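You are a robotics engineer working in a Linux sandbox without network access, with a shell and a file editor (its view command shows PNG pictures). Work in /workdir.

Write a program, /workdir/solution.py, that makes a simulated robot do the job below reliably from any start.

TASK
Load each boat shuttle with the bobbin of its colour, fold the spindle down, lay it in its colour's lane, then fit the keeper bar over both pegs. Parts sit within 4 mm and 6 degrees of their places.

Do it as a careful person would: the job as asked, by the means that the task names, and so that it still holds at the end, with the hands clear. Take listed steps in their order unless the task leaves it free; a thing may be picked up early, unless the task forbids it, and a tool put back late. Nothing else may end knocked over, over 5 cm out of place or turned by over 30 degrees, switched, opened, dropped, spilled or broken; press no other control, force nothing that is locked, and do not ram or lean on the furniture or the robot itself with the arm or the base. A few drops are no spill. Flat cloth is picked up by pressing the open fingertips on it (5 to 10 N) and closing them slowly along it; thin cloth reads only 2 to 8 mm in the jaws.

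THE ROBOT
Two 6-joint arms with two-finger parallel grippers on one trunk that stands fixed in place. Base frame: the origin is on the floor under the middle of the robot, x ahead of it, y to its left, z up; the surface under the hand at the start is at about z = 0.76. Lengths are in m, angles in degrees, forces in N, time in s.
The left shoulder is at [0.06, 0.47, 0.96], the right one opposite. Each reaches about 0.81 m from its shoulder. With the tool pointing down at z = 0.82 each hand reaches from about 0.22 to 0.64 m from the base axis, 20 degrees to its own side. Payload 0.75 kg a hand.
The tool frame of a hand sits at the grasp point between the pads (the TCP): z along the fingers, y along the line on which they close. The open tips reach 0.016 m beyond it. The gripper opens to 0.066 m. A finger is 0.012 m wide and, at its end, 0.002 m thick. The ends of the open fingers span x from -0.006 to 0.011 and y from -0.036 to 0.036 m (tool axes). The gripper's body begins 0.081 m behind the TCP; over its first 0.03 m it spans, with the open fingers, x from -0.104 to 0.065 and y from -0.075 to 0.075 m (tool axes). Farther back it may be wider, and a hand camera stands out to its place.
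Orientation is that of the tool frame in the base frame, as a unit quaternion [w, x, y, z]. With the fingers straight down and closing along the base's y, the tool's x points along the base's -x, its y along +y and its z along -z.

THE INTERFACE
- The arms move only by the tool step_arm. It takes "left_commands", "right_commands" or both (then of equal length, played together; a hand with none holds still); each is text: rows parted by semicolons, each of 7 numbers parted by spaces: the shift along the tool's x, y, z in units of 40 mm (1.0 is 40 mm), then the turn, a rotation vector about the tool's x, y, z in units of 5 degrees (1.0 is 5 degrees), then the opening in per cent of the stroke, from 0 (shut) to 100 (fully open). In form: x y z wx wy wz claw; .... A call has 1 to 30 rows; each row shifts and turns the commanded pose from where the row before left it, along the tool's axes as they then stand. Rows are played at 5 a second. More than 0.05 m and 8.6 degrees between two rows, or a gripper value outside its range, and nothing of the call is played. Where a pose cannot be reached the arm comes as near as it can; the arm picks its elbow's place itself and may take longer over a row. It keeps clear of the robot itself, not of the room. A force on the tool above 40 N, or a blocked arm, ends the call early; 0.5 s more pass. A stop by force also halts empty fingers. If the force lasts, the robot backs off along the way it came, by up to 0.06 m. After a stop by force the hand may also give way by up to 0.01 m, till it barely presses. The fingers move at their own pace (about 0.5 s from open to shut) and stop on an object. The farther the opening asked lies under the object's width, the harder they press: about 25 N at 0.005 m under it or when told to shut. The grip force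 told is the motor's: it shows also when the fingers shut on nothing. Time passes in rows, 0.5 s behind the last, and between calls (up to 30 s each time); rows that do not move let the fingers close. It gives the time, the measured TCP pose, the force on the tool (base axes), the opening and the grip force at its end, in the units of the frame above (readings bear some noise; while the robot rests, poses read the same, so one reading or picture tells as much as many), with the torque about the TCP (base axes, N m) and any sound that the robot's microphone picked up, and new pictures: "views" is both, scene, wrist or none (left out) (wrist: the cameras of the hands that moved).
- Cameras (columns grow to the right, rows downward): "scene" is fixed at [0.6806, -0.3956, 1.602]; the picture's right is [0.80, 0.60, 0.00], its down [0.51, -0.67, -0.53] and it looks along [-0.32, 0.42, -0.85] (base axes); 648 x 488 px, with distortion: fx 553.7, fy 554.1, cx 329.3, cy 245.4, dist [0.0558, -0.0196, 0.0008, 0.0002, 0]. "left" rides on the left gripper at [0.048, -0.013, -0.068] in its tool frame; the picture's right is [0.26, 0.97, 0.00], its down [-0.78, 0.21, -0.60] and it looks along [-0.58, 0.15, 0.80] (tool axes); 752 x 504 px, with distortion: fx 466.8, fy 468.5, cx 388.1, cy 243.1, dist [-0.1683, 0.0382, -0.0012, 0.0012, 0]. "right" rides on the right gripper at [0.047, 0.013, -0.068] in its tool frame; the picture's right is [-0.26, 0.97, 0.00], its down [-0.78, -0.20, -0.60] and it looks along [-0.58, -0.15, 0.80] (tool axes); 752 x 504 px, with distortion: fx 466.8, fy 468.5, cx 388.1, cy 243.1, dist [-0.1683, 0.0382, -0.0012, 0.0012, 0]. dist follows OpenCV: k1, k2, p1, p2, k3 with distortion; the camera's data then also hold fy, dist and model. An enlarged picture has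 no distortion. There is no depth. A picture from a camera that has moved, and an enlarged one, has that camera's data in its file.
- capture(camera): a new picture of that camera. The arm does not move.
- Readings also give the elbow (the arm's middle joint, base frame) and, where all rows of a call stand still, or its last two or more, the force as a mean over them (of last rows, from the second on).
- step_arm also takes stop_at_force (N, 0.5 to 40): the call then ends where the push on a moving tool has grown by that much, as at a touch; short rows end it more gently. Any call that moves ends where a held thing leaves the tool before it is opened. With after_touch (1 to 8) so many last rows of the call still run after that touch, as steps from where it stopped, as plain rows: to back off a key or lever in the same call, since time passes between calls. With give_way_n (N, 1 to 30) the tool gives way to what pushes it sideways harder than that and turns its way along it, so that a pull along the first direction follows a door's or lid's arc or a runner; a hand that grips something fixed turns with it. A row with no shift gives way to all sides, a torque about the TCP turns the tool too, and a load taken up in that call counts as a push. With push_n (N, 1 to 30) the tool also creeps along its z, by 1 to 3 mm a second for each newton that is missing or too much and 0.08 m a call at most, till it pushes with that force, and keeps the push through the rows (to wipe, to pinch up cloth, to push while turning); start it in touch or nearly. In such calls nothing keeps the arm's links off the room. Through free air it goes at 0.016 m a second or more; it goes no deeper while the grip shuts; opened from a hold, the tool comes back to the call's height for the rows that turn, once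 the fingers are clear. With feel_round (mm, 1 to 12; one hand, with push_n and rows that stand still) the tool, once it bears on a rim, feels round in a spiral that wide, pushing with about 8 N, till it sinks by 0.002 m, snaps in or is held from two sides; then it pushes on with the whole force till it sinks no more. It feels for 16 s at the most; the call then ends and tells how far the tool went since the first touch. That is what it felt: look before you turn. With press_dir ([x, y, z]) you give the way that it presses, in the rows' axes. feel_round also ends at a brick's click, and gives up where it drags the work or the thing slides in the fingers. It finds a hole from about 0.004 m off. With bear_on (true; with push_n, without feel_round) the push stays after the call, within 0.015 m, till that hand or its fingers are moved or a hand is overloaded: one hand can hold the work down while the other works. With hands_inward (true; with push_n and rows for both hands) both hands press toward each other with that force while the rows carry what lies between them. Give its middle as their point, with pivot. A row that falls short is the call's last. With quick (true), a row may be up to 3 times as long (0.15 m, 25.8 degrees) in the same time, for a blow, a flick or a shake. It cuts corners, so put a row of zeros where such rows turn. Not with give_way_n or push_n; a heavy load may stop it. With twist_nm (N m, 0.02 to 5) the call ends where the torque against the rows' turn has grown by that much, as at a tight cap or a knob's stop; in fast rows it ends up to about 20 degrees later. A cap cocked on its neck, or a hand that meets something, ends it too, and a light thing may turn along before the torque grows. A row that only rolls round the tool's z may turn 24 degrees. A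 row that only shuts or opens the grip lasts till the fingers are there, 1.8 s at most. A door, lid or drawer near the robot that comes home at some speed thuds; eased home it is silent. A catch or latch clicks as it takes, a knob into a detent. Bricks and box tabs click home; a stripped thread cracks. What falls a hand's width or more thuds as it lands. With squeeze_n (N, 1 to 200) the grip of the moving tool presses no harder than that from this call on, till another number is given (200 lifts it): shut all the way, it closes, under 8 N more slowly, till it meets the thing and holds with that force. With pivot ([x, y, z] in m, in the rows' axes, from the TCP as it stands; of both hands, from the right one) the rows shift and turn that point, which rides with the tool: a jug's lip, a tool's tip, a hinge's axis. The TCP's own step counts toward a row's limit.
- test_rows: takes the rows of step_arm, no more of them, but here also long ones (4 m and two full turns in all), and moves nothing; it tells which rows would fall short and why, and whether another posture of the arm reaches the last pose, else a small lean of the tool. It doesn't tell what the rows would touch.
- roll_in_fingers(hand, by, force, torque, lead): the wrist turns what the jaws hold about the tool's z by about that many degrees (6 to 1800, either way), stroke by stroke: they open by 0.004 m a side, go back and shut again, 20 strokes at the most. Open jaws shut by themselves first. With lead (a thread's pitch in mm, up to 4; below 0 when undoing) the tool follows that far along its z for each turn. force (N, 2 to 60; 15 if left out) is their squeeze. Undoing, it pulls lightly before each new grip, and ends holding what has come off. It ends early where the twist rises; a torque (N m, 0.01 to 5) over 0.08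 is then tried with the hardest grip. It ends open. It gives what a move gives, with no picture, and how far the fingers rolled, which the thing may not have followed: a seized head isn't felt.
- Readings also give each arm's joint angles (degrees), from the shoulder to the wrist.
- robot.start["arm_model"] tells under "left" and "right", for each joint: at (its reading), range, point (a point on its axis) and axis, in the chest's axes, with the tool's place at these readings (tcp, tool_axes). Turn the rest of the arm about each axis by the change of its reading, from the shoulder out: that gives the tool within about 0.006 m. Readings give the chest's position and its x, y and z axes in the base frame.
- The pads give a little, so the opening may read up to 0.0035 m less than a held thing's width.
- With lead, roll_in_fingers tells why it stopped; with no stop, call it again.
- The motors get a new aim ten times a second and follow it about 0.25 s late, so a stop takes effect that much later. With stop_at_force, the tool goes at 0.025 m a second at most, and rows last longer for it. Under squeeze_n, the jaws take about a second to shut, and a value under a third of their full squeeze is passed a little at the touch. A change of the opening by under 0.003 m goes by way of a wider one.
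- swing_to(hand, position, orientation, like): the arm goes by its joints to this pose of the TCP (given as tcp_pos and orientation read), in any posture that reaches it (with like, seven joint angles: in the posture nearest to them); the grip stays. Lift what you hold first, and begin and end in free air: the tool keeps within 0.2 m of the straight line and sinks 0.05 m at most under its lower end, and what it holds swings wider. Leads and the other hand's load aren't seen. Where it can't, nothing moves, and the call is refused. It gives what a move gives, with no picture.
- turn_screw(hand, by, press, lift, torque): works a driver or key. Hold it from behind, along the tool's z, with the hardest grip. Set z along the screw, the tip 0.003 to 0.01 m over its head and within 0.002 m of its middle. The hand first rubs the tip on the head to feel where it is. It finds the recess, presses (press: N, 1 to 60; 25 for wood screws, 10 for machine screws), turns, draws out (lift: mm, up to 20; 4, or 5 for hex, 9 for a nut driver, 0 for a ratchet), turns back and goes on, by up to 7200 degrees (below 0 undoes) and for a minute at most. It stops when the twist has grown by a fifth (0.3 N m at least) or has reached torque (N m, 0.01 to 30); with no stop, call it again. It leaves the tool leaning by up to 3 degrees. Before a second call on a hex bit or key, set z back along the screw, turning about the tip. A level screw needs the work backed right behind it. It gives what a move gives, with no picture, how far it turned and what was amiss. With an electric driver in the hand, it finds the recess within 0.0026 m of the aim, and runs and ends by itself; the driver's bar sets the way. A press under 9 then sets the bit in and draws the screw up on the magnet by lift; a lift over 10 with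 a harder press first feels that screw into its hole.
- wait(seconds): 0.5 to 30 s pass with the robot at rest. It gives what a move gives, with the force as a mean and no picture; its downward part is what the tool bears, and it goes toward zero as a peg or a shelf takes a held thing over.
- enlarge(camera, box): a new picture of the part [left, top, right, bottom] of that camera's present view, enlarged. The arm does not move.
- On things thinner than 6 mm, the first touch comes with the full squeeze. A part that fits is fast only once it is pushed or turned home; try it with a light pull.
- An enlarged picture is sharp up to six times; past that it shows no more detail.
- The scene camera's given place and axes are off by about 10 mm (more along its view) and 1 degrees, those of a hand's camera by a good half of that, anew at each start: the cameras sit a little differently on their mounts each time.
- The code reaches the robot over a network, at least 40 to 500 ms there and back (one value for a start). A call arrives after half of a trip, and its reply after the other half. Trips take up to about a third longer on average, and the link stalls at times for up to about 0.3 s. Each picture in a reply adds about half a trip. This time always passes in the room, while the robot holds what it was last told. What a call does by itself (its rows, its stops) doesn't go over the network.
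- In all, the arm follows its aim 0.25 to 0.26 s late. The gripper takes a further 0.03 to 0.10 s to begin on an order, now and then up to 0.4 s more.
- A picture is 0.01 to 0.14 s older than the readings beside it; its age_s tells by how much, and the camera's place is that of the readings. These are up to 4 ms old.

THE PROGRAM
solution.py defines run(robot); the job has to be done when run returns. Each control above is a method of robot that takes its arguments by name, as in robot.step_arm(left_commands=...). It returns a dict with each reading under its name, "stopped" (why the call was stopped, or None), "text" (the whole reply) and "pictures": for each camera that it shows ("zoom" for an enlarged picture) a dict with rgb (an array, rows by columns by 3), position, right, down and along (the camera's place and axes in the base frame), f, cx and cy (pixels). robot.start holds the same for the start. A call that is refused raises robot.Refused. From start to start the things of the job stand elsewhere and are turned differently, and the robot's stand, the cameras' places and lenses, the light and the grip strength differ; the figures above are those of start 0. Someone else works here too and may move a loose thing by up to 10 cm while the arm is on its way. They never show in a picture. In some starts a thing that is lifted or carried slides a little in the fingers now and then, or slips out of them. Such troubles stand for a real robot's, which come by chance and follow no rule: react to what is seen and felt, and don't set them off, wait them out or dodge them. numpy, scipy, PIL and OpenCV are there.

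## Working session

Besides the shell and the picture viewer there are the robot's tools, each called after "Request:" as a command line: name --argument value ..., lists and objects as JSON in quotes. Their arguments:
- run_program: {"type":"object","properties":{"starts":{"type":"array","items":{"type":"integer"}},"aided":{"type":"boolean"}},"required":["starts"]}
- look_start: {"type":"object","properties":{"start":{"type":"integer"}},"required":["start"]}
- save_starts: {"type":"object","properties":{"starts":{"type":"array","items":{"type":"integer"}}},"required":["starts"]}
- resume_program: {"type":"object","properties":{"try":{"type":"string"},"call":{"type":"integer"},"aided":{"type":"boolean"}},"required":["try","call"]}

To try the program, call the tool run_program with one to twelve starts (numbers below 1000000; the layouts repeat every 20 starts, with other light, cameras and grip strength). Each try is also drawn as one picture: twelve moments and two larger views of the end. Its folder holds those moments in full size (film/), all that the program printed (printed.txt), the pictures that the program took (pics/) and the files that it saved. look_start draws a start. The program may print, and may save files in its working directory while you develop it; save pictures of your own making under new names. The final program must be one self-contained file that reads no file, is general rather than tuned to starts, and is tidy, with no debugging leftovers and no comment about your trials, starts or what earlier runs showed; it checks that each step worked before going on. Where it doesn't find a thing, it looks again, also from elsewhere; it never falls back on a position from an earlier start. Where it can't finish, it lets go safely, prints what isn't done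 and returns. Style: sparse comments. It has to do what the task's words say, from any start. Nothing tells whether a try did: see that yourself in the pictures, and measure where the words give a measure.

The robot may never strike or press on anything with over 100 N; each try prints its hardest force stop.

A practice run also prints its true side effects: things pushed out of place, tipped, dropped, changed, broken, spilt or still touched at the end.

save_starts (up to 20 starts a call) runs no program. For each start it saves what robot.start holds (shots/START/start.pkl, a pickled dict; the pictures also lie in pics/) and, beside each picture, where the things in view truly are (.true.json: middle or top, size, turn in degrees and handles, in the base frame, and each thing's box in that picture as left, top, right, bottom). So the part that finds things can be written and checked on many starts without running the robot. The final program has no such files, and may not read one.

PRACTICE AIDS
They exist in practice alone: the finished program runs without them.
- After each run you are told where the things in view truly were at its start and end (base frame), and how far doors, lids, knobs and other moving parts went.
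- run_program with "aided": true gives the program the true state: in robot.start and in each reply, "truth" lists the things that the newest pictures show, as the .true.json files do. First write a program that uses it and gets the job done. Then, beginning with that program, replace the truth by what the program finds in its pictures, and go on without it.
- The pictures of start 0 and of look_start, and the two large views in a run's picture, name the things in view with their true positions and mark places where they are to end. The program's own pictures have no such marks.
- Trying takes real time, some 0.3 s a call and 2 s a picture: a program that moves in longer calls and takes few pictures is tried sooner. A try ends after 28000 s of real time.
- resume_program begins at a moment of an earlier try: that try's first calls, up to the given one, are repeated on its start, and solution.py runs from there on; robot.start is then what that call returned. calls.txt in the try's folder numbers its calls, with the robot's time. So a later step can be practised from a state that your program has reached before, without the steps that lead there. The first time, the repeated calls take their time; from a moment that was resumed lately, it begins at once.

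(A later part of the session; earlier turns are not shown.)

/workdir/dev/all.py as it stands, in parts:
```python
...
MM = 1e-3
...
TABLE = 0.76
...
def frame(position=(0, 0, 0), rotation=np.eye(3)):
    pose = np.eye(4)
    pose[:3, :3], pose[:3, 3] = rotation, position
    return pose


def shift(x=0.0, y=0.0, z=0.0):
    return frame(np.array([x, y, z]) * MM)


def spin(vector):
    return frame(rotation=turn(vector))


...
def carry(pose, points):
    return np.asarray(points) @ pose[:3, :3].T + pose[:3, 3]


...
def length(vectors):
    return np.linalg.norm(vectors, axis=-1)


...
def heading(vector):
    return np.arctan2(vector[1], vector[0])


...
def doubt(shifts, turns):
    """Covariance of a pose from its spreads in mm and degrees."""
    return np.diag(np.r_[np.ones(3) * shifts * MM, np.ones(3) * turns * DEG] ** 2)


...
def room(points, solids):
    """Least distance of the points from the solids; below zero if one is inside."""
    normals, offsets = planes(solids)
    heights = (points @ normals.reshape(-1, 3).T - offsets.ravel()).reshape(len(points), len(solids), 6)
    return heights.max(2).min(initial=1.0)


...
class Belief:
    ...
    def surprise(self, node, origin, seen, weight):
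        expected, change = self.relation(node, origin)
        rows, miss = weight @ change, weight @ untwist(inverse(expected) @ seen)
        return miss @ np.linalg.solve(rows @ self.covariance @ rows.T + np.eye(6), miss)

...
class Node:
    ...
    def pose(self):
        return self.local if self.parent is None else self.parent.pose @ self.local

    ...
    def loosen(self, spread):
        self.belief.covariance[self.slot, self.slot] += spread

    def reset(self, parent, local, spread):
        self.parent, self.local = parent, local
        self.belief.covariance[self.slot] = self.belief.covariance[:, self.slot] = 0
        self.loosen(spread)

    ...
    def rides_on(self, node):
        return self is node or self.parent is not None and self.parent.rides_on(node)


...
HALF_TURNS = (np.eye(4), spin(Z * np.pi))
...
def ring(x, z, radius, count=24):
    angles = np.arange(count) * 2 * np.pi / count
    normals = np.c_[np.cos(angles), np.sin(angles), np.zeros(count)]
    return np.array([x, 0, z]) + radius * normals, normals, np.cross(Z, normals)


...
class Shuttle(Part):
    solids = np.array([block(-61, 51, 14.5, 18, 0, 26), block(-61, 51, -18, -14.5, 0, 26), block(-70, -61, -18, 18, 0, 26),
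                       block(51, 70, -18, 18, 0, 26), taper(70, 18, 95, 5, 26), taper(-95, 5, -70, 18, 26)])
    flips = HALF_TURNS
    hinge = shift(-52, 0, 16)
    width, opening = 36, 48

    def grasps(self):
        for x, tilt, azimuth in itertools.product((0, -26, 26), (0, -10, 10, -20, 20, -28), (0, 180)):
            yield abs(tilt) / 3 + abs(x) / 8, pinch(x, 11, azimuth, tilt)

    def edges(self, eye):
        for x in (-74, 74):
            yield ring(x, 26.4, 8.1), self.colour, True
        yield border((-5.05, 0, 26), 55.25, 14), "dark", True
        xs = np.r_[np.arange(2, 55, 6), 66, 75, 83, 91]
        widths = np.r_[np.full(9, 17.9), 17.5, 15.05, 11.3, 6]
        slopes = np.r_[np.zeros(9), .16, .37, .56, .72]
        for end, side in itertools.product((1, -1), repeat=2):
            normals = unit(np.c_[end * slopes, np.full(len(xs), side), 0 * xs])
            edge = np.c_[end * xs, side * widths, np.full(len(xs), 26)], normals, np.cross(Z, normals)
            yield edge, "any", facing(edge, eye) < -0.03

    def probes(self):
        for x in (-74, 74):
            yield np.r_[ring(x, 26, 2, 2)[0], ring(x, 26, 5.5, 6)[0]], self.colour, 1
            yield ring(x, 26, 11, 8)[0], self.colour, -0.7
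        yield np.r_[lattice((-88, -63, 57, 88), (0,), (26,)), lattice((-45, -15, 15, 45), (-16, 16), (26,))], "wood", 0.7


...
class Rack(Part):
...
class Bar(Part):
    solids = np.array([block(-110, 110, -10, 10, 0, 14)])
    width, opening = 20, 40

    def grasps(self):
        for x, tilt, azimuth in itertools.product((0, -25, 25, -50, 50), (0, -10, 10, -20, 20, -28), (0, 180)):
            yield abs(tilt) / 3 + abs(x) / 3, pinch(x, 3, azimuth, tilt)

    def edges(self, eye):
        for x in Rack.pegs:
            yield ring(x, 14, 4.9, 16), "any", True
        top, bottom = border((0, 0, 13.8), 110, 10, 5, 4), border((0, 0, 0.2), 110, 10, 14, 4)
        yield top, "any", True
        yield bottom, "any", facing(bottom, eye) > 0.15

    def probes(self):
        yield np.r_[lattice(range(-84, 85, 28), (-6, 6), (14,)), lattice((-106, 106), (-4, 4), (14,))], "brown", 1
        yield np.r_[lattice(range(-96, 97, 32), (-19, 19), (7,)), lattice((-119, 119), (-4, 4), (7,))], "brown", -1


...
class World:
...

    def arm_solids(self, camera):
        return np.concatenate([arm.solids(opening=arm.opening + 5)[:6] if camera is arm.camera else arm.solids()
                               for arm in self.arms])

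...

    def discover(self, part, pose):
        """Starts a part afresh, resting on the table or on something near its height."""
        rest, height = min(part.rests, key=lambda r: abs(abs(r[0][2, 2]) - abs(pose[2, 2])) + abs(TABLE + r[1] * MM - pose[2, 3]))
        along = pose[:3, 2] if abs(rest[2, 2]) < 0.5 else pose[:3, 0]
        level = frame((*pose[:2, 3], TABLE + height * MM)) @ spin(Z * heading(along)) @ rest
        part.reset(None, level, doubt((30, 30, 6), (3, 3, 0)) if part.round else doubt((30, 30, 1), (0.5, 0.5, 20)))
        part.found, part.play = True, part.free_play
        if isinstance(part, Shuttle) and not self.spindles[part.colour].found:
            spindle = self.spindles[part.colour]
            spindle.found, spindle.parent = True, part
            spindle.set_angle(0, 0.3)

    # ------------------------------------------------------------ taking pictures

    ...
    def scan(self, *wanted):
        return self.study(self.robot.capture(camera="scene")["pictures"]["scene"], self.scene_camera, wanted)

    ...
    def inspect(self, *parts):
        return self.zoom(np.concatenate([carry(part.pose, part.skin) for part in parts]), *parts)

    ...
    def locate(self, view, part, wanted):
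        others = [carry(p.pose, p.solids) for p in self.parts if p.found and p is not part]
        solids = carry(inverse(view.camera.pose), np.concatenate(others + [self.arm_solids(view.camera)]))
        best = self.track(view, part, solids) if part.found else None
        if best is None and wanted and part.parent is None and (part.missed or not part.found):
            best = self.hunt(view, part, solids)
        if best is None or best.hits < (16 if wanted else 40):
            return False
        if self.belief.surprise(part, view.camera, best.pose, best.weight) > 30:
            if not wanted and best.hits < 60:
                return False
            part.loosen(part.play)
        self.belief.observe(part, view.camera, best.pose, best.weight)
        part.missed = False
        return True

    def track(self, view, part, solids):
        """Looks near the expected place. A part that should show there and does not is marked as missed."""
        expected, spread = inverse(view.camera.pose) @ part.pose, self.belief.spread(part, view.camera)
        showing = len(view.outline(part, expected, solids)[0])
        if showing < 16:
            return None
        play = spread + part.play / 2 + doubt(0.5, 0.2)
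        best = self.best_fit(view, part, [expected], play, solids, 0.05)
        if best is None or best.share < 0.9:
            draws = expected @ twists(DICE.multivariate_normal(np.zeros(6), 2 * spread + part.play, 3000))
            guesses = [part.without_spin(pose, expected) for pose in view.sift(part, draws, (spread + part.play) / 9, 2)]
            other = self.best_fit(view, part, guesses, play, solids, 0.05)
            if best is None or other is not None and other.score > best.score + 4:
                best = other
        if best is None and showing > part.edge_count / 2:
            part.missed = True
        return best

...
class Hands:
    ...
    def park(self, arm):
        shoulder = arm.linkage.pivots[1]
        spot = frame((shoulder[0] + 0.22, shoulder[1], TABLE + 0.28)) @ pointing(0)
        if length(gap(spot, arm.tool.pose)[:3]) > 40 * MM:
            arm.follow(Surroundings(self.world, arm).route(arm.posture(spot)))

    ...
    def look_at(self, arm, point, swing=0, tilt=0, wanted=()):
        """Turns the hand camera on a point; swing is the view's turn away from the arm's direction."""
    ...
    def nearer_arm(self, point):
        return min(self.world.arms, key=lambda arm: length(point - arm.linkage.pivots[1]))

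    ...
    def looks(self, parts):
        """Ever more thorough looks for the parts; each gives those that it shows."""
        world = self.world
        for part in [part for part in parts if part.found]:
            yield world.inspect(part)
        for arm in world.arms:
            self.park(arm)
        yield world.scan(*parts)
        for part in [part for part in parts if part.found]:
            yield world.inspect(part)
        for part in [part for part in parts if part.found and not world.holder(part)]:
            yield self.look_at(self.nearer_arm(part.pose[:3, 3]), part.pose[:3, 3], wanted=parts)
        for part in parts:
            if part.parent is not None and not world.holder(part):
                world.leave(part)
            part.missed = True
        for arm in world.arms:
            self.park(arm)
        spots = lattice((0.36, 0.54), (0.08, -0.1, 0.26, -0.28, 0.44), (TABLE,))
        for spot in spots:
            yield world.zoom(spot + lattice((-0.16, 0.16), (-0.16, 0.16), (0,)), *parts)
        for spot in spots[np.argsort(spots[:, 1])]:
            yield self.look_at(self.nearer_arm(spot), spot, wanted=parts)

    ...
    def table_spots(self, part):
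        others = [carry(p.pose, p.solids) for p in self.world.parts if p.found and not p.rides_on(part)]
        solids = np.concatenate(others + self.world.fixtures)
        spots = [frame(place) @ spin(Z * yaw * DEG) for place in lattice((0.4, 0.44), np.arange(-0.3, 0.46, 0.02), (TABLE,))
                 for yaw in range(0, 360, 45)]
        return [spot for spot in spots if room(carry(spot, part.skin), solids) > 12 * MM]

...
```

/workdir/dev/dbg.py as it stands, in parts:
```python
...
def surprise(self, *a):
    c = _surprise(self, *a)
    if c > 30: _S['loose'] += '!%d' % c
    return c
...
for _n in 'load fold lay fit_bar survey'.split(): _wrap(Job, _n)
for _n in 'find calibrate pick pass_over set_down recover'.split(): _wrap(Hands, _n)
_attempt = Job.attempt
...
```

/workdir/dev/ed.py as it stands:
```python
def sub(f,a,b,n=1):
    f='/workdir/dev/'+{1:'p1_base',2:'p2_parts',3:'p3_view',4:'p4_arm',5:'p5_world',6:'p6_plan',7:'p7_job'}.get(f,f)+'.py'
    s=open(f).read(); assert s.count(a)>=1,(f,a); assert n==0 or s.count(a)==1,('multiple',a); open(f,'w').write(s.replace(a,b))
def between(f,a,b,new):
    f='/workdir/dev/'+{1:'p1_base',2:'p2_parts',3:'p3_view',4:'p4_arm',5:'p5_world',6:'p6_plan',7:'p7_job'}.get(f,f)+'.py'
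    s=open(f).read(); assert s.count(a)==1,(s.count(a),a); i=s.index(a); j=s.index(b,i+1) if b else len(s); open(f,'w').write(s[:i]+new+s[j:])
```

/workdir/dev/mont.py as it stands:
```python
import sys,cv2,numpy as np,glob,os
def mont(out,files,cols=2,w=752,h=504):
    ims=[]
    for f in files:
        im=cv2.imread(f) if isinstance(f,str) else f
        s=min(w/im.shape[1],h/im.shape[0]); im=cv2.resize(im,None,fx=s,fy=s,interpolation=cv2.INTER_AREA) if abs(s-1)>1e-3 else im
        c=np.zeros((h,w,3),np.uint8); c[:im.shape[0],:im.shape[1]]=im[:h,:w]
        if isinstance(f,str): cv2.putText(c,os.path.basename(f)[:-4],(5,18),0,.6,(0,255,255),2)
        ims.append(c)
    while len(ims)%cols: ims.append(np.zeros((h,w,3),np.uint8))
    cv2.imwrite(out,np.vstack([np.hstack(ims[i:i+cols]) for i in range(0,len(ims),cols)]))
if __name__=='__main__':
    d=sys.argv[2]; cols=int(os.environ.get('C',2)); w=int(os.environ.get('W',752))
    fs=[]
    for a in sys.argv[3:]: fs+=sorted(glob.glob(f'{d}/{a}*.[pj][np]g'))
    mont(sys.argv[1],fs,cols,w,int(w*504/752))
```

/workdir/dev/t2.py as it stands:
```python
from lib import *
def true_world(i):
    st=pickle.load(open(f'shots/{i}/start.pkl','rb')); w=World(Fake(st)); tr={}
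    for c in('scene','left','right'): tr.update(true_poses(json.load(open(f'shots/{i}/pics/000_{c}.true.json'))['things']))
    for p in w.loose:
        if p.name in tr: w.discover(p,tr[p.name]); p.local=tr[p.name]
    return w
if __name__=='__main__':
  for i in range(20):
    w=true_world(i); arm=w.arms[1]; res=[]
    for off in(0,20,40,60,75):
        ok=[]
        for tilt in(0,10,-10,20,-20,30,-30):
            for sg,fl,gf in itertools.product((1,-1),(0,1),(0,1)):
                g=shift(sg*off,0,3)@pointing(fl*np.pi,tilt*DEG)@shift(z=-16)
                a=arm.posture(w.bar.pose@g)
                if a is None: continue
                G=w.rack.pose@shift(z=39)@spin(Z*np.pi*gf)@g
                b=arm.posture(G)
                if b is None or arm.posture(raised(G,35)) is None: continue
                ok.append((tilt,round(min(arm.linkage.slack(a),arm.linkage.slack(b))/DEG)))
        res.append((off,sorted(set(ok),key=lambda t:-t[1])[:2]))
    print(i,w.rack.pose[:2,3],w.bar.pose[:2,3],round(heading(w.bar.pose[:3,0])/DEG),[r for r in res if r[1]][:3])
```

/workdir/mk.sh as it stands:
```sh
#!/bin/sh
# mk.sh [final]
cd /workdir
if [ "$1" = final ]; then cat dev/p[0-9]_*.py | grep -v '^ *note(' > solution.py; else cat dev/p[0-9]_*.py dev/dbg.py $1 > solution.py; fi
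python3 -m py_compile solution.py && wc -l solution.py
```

```bash
cd /workdir; cp -r dev dev_backup_009; grep -v -e ' pic ' -e ' find ' runs/009_start0/log.txt | cut -c1-150
```

```text
  0     0 survey
  5     6 load yellow
  8     6 pick left yellow bobbin yellow shuttle
  8     6 calibrate left
 25    63   settle 0 [-0.35 -0.78  1.07]
 26    64   grip (0,) -> 19.9 25.4 tilt 20 q [63. 44. 67. -4. 47. 10.]
 36    78   settle 2 [ 0.45 -0.64  0.94]
 37    80 depth 7 [[ 0.42  0.42 -0.55]] [-6.1, -0.8, -0.3]
 38    81 depth 25 [[ 0.06  1.   -0.15]] [-0.1, -0.4, 1.6]
 39    83 depth 55 [[-0.83  0.05  0.03]] [0.3, -0.2, 3.1]
 40    84 depth 84 [[-0.44  0.06 -1.2 ]] [0.9, 0.4, 3.1]
 42    87   grip (29,) -> 29.0 0.0 tilt 20 q [ -0.  16. 114.  27.  41. -81.]
 44    88 seat [ 0.07 -0.04 13.34] 0.05509170518405745
 44    88 fold yellow
 49    97   settle 0 [-0.3   0.15  0.61]
 51   100 fold 30 31.024069763016435 [[0.77 0.29 0.6 ]] [7.8, -0.8, -1.6]
 53   102 fold 65 65.10435223554806 [[ 0.22  0.18 -0.12]] [-0.1, 0.2, 3.6]
 54   105 fold 93 89.99999999999999 [[0.95 0.22 2.53]] [1.1, 0.9, 6.5]
 57   106 folded 90.06132107163461 [ 0.74 -0.52 12.37]
 57   106 load teal
 60   106 pick left teal bobbin teal shuttle
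 60   106 calibrate left
 65   121   settle 0 [ 0.91  0.42 -1.31]
 66   123   grip (0,) -> 19.7 25.3 tilt 30 q [ 56.  45.  68.   6.  35. -11.]
 75   135   settle 1 [-0.43 -0.24 -0.1 ]
 76   136 depth 7 [[ 0.86 -0.96  0.12]] [-6.7, 4.8, 0.1]
 77   138 depth 25 [[ 1.03 -0.52  1.03]] [0.0, 0.3, 2.8]
 78   139 depth 55 [[1.2  0.34 0.29]] [1.0, -0.1, 3.1]
 79   141 depth 84 [[ 0.49 -0.4   0.63]] [0.4, -0.8, 3.2]
 81   143   grip (29,) -> 28.9 0.0 tilt 30 q [ 39.  22. 107. -39.  39.  84.]
 83   144 seat [ 0.7   0.13 12.91] 0.6232748876039582
 83   144 fold teal
 88   151   settle 0 [ 0.76 -0.47 -1.18]
 90   154 fold 30 32.706637489016366 [[-0.55 -0.63 -1.78]] [8.2, -3.9, -2.0]
 92   157 fold 65 64.99999999999999 [[-0.37  0.59 -1.53]] [2.7, -0.9, 1.2]
 93   159 fold 93 89.99999999999999 [[1.3 0.2 2.7]] [-1.3, 1.1, 7.0]
 95   160 folded 90.17997492438234 [ 1.05 -0.4  12.2 ]
 95   160 load purple
 98   160 pick left purple bobbin purple shuttle
 98   160 calibrate left
103   172   settle 0 [ 0.72  1.06 -1.23]
104   174   grip (0,) -> 19.9 24.9 tilt 30 q [52. 53. 53.  3. 42. -7.]
113   187   settle 1 [-0.51 -0.53  1.05]
114   188 depth 7 [[ 0.82 -0.94  0.97]] [-6.4, 3.2, -0.8]
115   190 depth 25 [[0.18 0.39 0.33]] [1.1, -0.5, 2.9]
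116   191 depth 55 [[-0.08  0.62  0.05]] [-0.2, 0.4, 1.0]
117   193 depth 84 [[ 0.46 -1.27  0.32]] [1.0, -1.6, 3.5]
119   194   grip (29,) -> 28.6 0.0 tilt 30 q [ 30.  19. 113. -40.  46. 100.]
121   196 seat [ 0.6   0.14 12.1 ] 1.1705487475647525
121   196 fold purple
126   204   settle 0 [-0.24 -1.86 -0.8 ]
128   206 fold 30 31.651870417325934 [[ 0.08  0.92 -0.39]] [8.0, -1.6, -1.4]
130   209 fold 65 64.99082264814332 [[ 1.13  0.17 -0.83]] [0.9, 0.4, 2.9]
131   212 fold 93 89.99999999999999 [[0.56 0.52 2.59]] [0.6, 1.5, 6.7]
133   213 folded 90.1305179332135 [ 0.82  0.03 11.93]
133   213 lay yellow
135   213 pick left yellow shuttle rack
135   213 calibrate left
141   222   settle 1 [ 0.58 -0.03 -0.25]
142   223   grip (0,) -> 35.4 24.6 tilt 0 q [  9.  21. 119.   1.  37.   6.]
151   234   settle 1 [-0.73  0.42 -1.29 -0.75  0.68 -0.61]
152   236 stage (-2.5, 7) [-3.82 -3.19  8.22 -9.47  1.4   0.18] [-6.7, 7.8, 0.0]
153   237 stage (2, 7) [-0.84 -0.32  7.74 -9.73  1.77  0.12] [-2.6, 4.5, 1.5]
154   239 stage (2, 3, 0.3) [-0.39  0.28  0.91 -3.35  0.47  0.17] [6.8, -8.2, -2.8]
155   241 stage (0.5, -0.5, 0) [-0.99  0.83 -0.12 -0.21  0.29 -0.08] [6.8, -6.9, -2.2]
156   241 held [-0.91  0.89 -0.15 -0.22  0.31 -0.08]
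157   243   grip (45,) -> 45.4 0.1 tilt 0 q [47. 41. 80.  0. 57. 46.]
160   245 laid [-0.67  1.15 -0.35  0.63  0.35 -0.01]
160   245 lay purple
162   245 pick left purple shuttle rack
162   245 calibrate left
167   254   settle 0 [-0.41 -0.91  0.92]
168   255   grip (0,) -> 35.1 24.9 tilt 0 q [ 20.  20. 122.   1.  36.  22.]
177   267   settle 1 [ 0.21 -0.26 -1.27  0.19 -0.4  -0.57]
178   268 stage (-2.5, 7) [-3.58 -2.71  6.35 -9.86  1.09 -0.08] [-4.5, 5.6, 0.6]
179   269 stage (2, 7) [  0.55  -0.15   7.37 -10.15   1.03   0.11] [4.0, -5.2, -3.4]
180   271 stage (2, 3, 0.3) [ 1.2   0.18  2.18 -3.19  0.49  0.39] [6.3, -6.0, -4.3]
181   273 stage (0.5, -0.5, 0) [ 0.82  0.07  0.58 -0.46  0.09  0.22] [3.3, -4.7, -2.6]
182   273 held [ 0.84  0.18  0.51 -0.46  0.07  0.2 ]
183   275   grip (45,) -> 45.2 0.0 tilt 1 q [45. 31. 98.  1. 50. 43.]
186   277 laid [ 0.95  0.7  -0.11  0.49  0.17  0.35]
186   277 lay teal
187   277 pick left teal shuttle rack
187   277 calibrate left
192   287   settle 0 [-0.1   1.14  0.5 ]
193   288   grip (0,) -> 35.1 24.9 tilt 0 q [ 33.  26. 110.   1.  42.  29.]
201   298   settle 0 [ 0.72 -0.09  1.2   0.72  0.61  1.  ]
202   300 stage (-2.5, 7) [-3.39 -3.5   5.76 -9.52  1.41  0.06] [-6.1, 10.3, 1.1]
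203   302 stage (2, 7) [-1.21  0.18  9.46 -9.34  1.6   0.25] [-2.8, 5.8, 0.2]
204   304 stage (2, 3, 0.3) [ 0.13  0.53  0.77 -3.21  0.42  0.22] [6.1, -9.5, -1.2]
205   306 stage (0.5, -0.5, 0) [-0.14  0.74 -0.33 -0.22  0.19  0.07] [5.8, -7.6, 0.3]
206   306 held [-0.02  0.76 -0.3  -0.26  0.21  0.08]
207   308   grip (45,) -> 45.3 0.0 tilt 1 q [53. 46. 69.  1. 63. 53.]
210   310 laid [ 0.07  1.27 -0.33  0.78  0.29  0.12]
210   310 fit_bar
212   310 pass_over bar rack
212   310 pick right bar rack
212   310 calibrate right
229   353   settle 3 [0.14 1.42 0.15]
230   354   grip (0,) -> 19.0 24.9 tilt 28 q [ 44.  44.  84. -23.  73. -37.]
232   356 set_down right bar
238   369   grip (29,) -> 29.1 0.0 tilt 28 q [  64.   47.   69.  -15.   38. -152.]
242   379 pick left bar rack
242   379 calibrate left
248   394   settle 1 [-0.05  0.74 -1.04]
249   395   grip (0,) -> 18.9 25.2 tilt 1 q [ 52.  39.  79.   0.  60. -84.]
258   408   settle 1 [ 0.03  0.12 -0.12 -0.05  0.12 -0.96]
259   409 height 14 [-0.18  0.13  1.48 -0.36  0.15 -1.38] [-5.3, 6.9, -0.1]
260   411 height 0.5 [-0.13 -0.29 -0.48 -0.31 -0.29 -0.38] [0.9, -0.5, 2.1]
262   413   grip (29,) -> 28.8 0.1 tilt 1 q [ 47.  39.  79.   0.  60. -44.]
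265   415 bar [ 7.44 -1.31 -2.4  -0.83  0.64 -0.3 ]
265   415 fit_bar
266   415 pick left bar rack
266   415 calibrate left
271   425   settle 0 [-0.45  0.88 -0.09]
272   428   grip (0,) -> 19.0 25.0 tilt 1 q [ 47.  39.  79.   2.  61. -45.]
280   436   settle 0 [-0.02  0.63  1.45  0.1   0.63  0.29]
281   439 height 14 [-0.18 -0.55  1.57  0.24 -0.52 -1.  ] [-5.8, 7.9, 0.9]
282   441 height 0.5 [ 0.15 -0.82 -0.48 -0.13 -0.82 -0.26] [1.4, -1.4, 5.4]
284   443   grip (29,) -> 29.0 0.0 tilt 0 q [ 47.  38.  80.   1.  59. -45.]
287   445 bar [ 5.58 -0.91 -2.65 -0.58  0.05 -0.26]
287   445 fit_bar
288   445 pick left bar rack
288   445 calibrate left
293   456   settle 0 [-0.47 -0.36 -0.4 ]
294   458   grip (0,) -> 19.0 25.3 tilt 1 q [ 47.  39.  79.   2.  61. -45.]
303   470   settle 1 [-0.11  0.48  0.14  0.32  0.49 -0.52]
304   471 height 14 [ 0.42 -0.44  2.29  0.43 -0.43  0.12] [-6.7, 7.6, 1.0]
305   472 height 0.5 [-0.54 -0.08  0.01 -0.58 -0.08 -0.45] [1.0, -1.6, 2.8]
307   474   grip (29,) -> 29.1 0.0 tilt 0 q [ 47.  38.  80.   1.  59. -45.]
310   477 bar [ 0.15 -0.41 -0.03 -1.18 -0.09 -0.15]
310   477 survey
314   483 END cpu 126 pics 156
```

View /workdir/runs/009_start0/film.png

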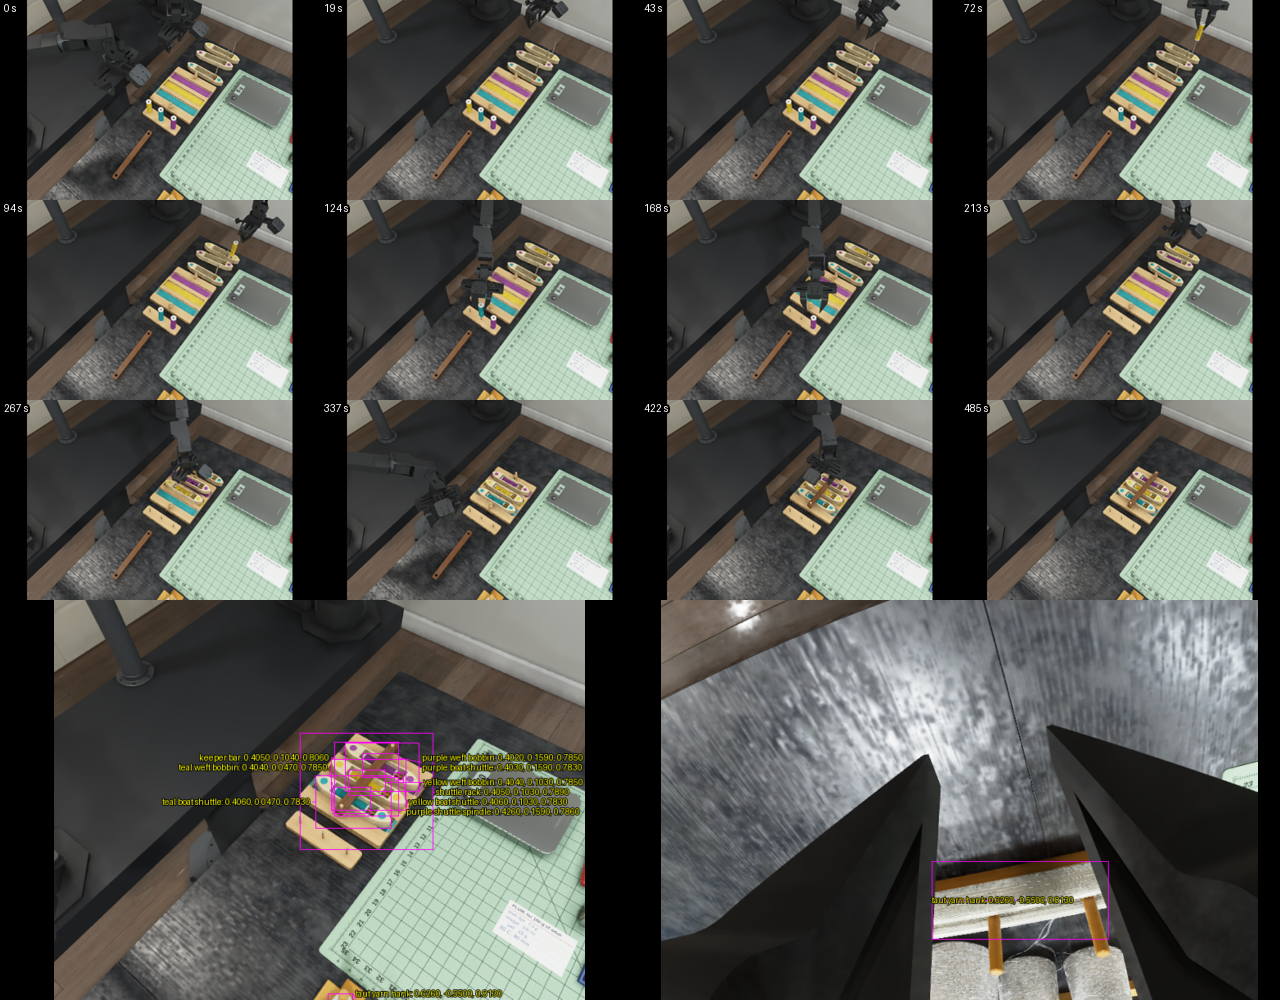

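```bash
cd /workdir; awk '$1>=243 && $1<=266' runs/009_start0/log.txt | grep ' pic ' | cut -c1-200; grep -e '  bar' -e ' bar \[' -e SETB -e STOP -e laid runs/009_start5/log.txt; C=3 W=640 python3 dev/mont.py v/a.png runs/009_start0/ov 251 256 257 261 264 265
```

```text
244   387   pic left ba[68/73 x2!33 5.0mm 0.1d]
245   387   pic scene ba[119/129 x1!34 4.5mm 0.9d]
247   392   pic left ba[72/77 x10 4.4mm 0.8d]
251   397   pic left ba[31/34 x1 1.9mm 0.8d]
253   402   pic left ra[19/27 x2 0.5mm 0.1d] ba[28/33 x1 0.3mm 0.4d]
254   402   pic scene ra[99/109 x0 0.1mm 0.1d] ba[48/57 x3 1.0mm 1.0d]
256   405   pic left ra[18/27 x1 0.3mm 0.2d] ba[26/33 x0 0.1mm 0.0d]
257   405   pic scene ra[89/97 x0 0.1mm 0.1d] ba[47/57 x3 0.6mm 0.4d]
261   411   pic scene ra[80/85 x0 0.1mm 0.0d] ba[35/46 x2 0.9mm 0.6d]
264   415   pic left ra[30/42 x2 0.4mm 0.1d] ba[53/62 x9 6.6mm 2.9d]
265   415   pic scene ra[97/104 x0 0.1mm 0.0d] ba[65/92 x0!55 2.8mm 0.3d]
266   415   pic scene ra[97/105 x0 0.1mm 0.0d]
169   253 laid [ 0.06  1.05 -0.4   0.25  0.24  0.05]
197   288 laid [ 0.61  0.14 -0.26 -0.19 -0.11 -0.24]
223   328 laid [ 1.08 -0.31 -0.78 -0.06  0.09  0.12]
277   443 bar [ 0.54  0.07  0.03  0.23  0.04 -0.03]
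```

View /workdir/v/a.png

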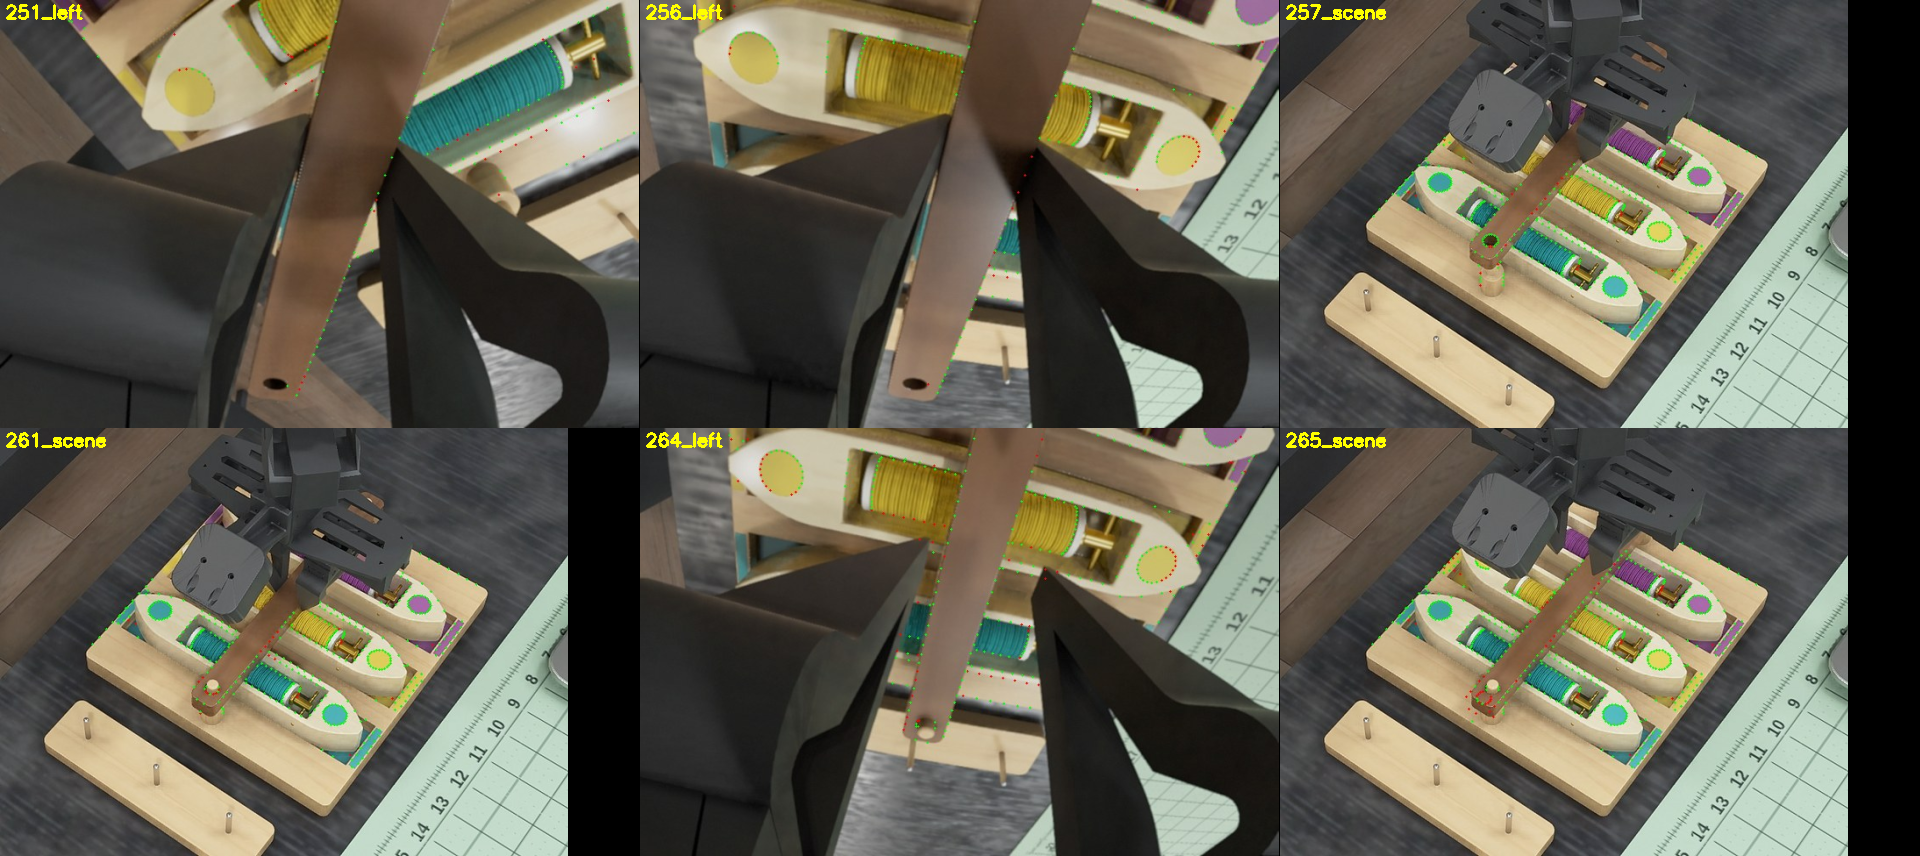

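```bash
cd /workdir/dev; python3 - <<'E'
from ed import *
sub(2,'''        for x in Rack.pegs:
            yield ring(x, 14, 4.9, 16), "any", True
''','''        for x in Rack.pegs:
            yield ring(x, 14, 4.9, 16), "any", not isinstance(self.parent, Rack)
''')
sub(2,'''    width, opening = 20, 40
''','''    rests = ((np.eye(4), 0), (np.eye(4), 36))
    width, opening = 20, 40
''')
sub(2,'''    flips = HALF_TURNS
''','''    rests = ((np.eye(4), 0), (np.eye(4), 15))
    flips = HALF_TURNS
''')
sub(5,'opening=arm.opening + 5','opening=arm.opening + 10')
sub(5,'''            other = self.best_fit''','''            guesses += [expected @ shift(x) for x in (-6, -3, 3, 6) if part is self.bar]
            other = self.best_fit''')
sub(5,'''        if self.belief.surprise(part, view.camera, best.pose, best.weight) > 30:
            if not wanted and best.hits < 60:
                return False
            part.loosen(part.play)
''','''        for boost in (1, 4, 16):
            if self.belief.surprise(part, view.camera, best.pose, best.weight) < 30:
                break
            if not wanted and best.hits < 60:
                return False
            part.loosen(part.play * boost)
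''')
between(5,'    def discover','        part.found, part.play','''    def discover(self, part, pose):
        """Starts a part afresh: flat on the table, or loosely placed if other things lie under it."""
        rest, height = min(part.rests, key=lambda r: abs(abs(r[0][2, 2]) - abs(pose[2, 2])) + abs(TABLE + r[1] * MM - pose[2, 3]))
        along = pose[:3, 2] if abs(rest[2, 2]) < 0.5 else pose[:3, 0]
        level = frame((*pose[:2, 3], TABLE + height * MM)) @ spin(Z * heading(along)) @ rest
        if part.round:
            part.reset(None, level, doubt(30, (3, 3, 0)))
        elif part is not self.rack and room(carry(level, part.skin) * (1, 1, 0) + Z * (TABLE + 8 * MM), self.solids_but(part)) < -4 * MM:
            part.reset(None, level, doubt((30, 30, 15), (10, 6, 20)))
        else:
            level[2, 3] = TABLE
            part.reset(None, level, doubt((30, 30, 1), (0.5, 0.5, 20)))
''')
sub(5,'''part.reset(None, level, doubt(30, (3, 3, 0)))''','''part.reset(None, level, doubt((30, 30, 8), (3, 3, 0)) if rest[2, 2] > 0.5 else doubt((8, 30, 30), (20, 6, 0)))''')
sub(5,'''    def arm_solids(''','''    def solids_but(self, part):
        """Of all that is known and does not ride on the part."""
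        solids = [carry(p.pose, p.solids) for p in self.parts if p.found and not p.rides_on(part)]
        return np.concatenate([np.zeros((0, 8, 3)), *solids, *self.fixtures])

    def arm_solids(''')
sub(1,'''reshape(len(points), len(solids), 6)
    return heights.max(2).min(initial=1.0)''','''reshape(len(points), len(solids), 6)
    return heights.max(2).min(initial=1.0)''')
between(7,'''        others = [carry(p.pose, p.solids) for p in self.world.parts''','''        spots = [frame(place)''','''        solids = self.world.solids_but(part)
''')
between(7,'''        for part in [part for part in parts if part.found]:
            yield world.inspect(part)
        for arm in world.arms:''','''        for part in parts:
            if part.parent is not None''','''
        def known():
            return (part for part in list(parts) if part in parts and part.found)

        for part in known():
            yield world.inspect(*[p for p in known() if length(p.pose[:3, 3] - part.pose[:3, 3]) < 0.12])
        for arm in world.arms:
            self.park(arm)
        yield world.scan(*parts)
        for part in known():
            yield world.inspect(part)
        for part in known():
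            yield self.look_at(self.nearer_arm(part.pose[:3, 3]), part.pose[:3, 3], wanted=parts)
''')
sub('dbg',"if c > 30: _S['loose']","if c >= 30: _S['loose']")
sub('dbg',"'find calibrate pick","'pick")
E
cd ..; ./mk.sh; python3 dev/t4.py 0; cat > dev/sm.sh <<'E'
#!/bin/sh
# summary of runs: sm.sh 010
for d in /workdir/runs/$1_*; do echo "== $(basename $d) $(tail -1 $d/log.txt)"; grep -E 'SETBACK|STOPPED|REFUSED|TEXT|Error' $d/log.txt | cut -c1-170 | head -${2:-12}; done
E
chmod +x dev/sm.sh
```

```text
1699 solution.py
0 [20, 30, 30, (0, 0), (0, 26), (0, 26), None, ('R', 28, 0)] 130 7s
```

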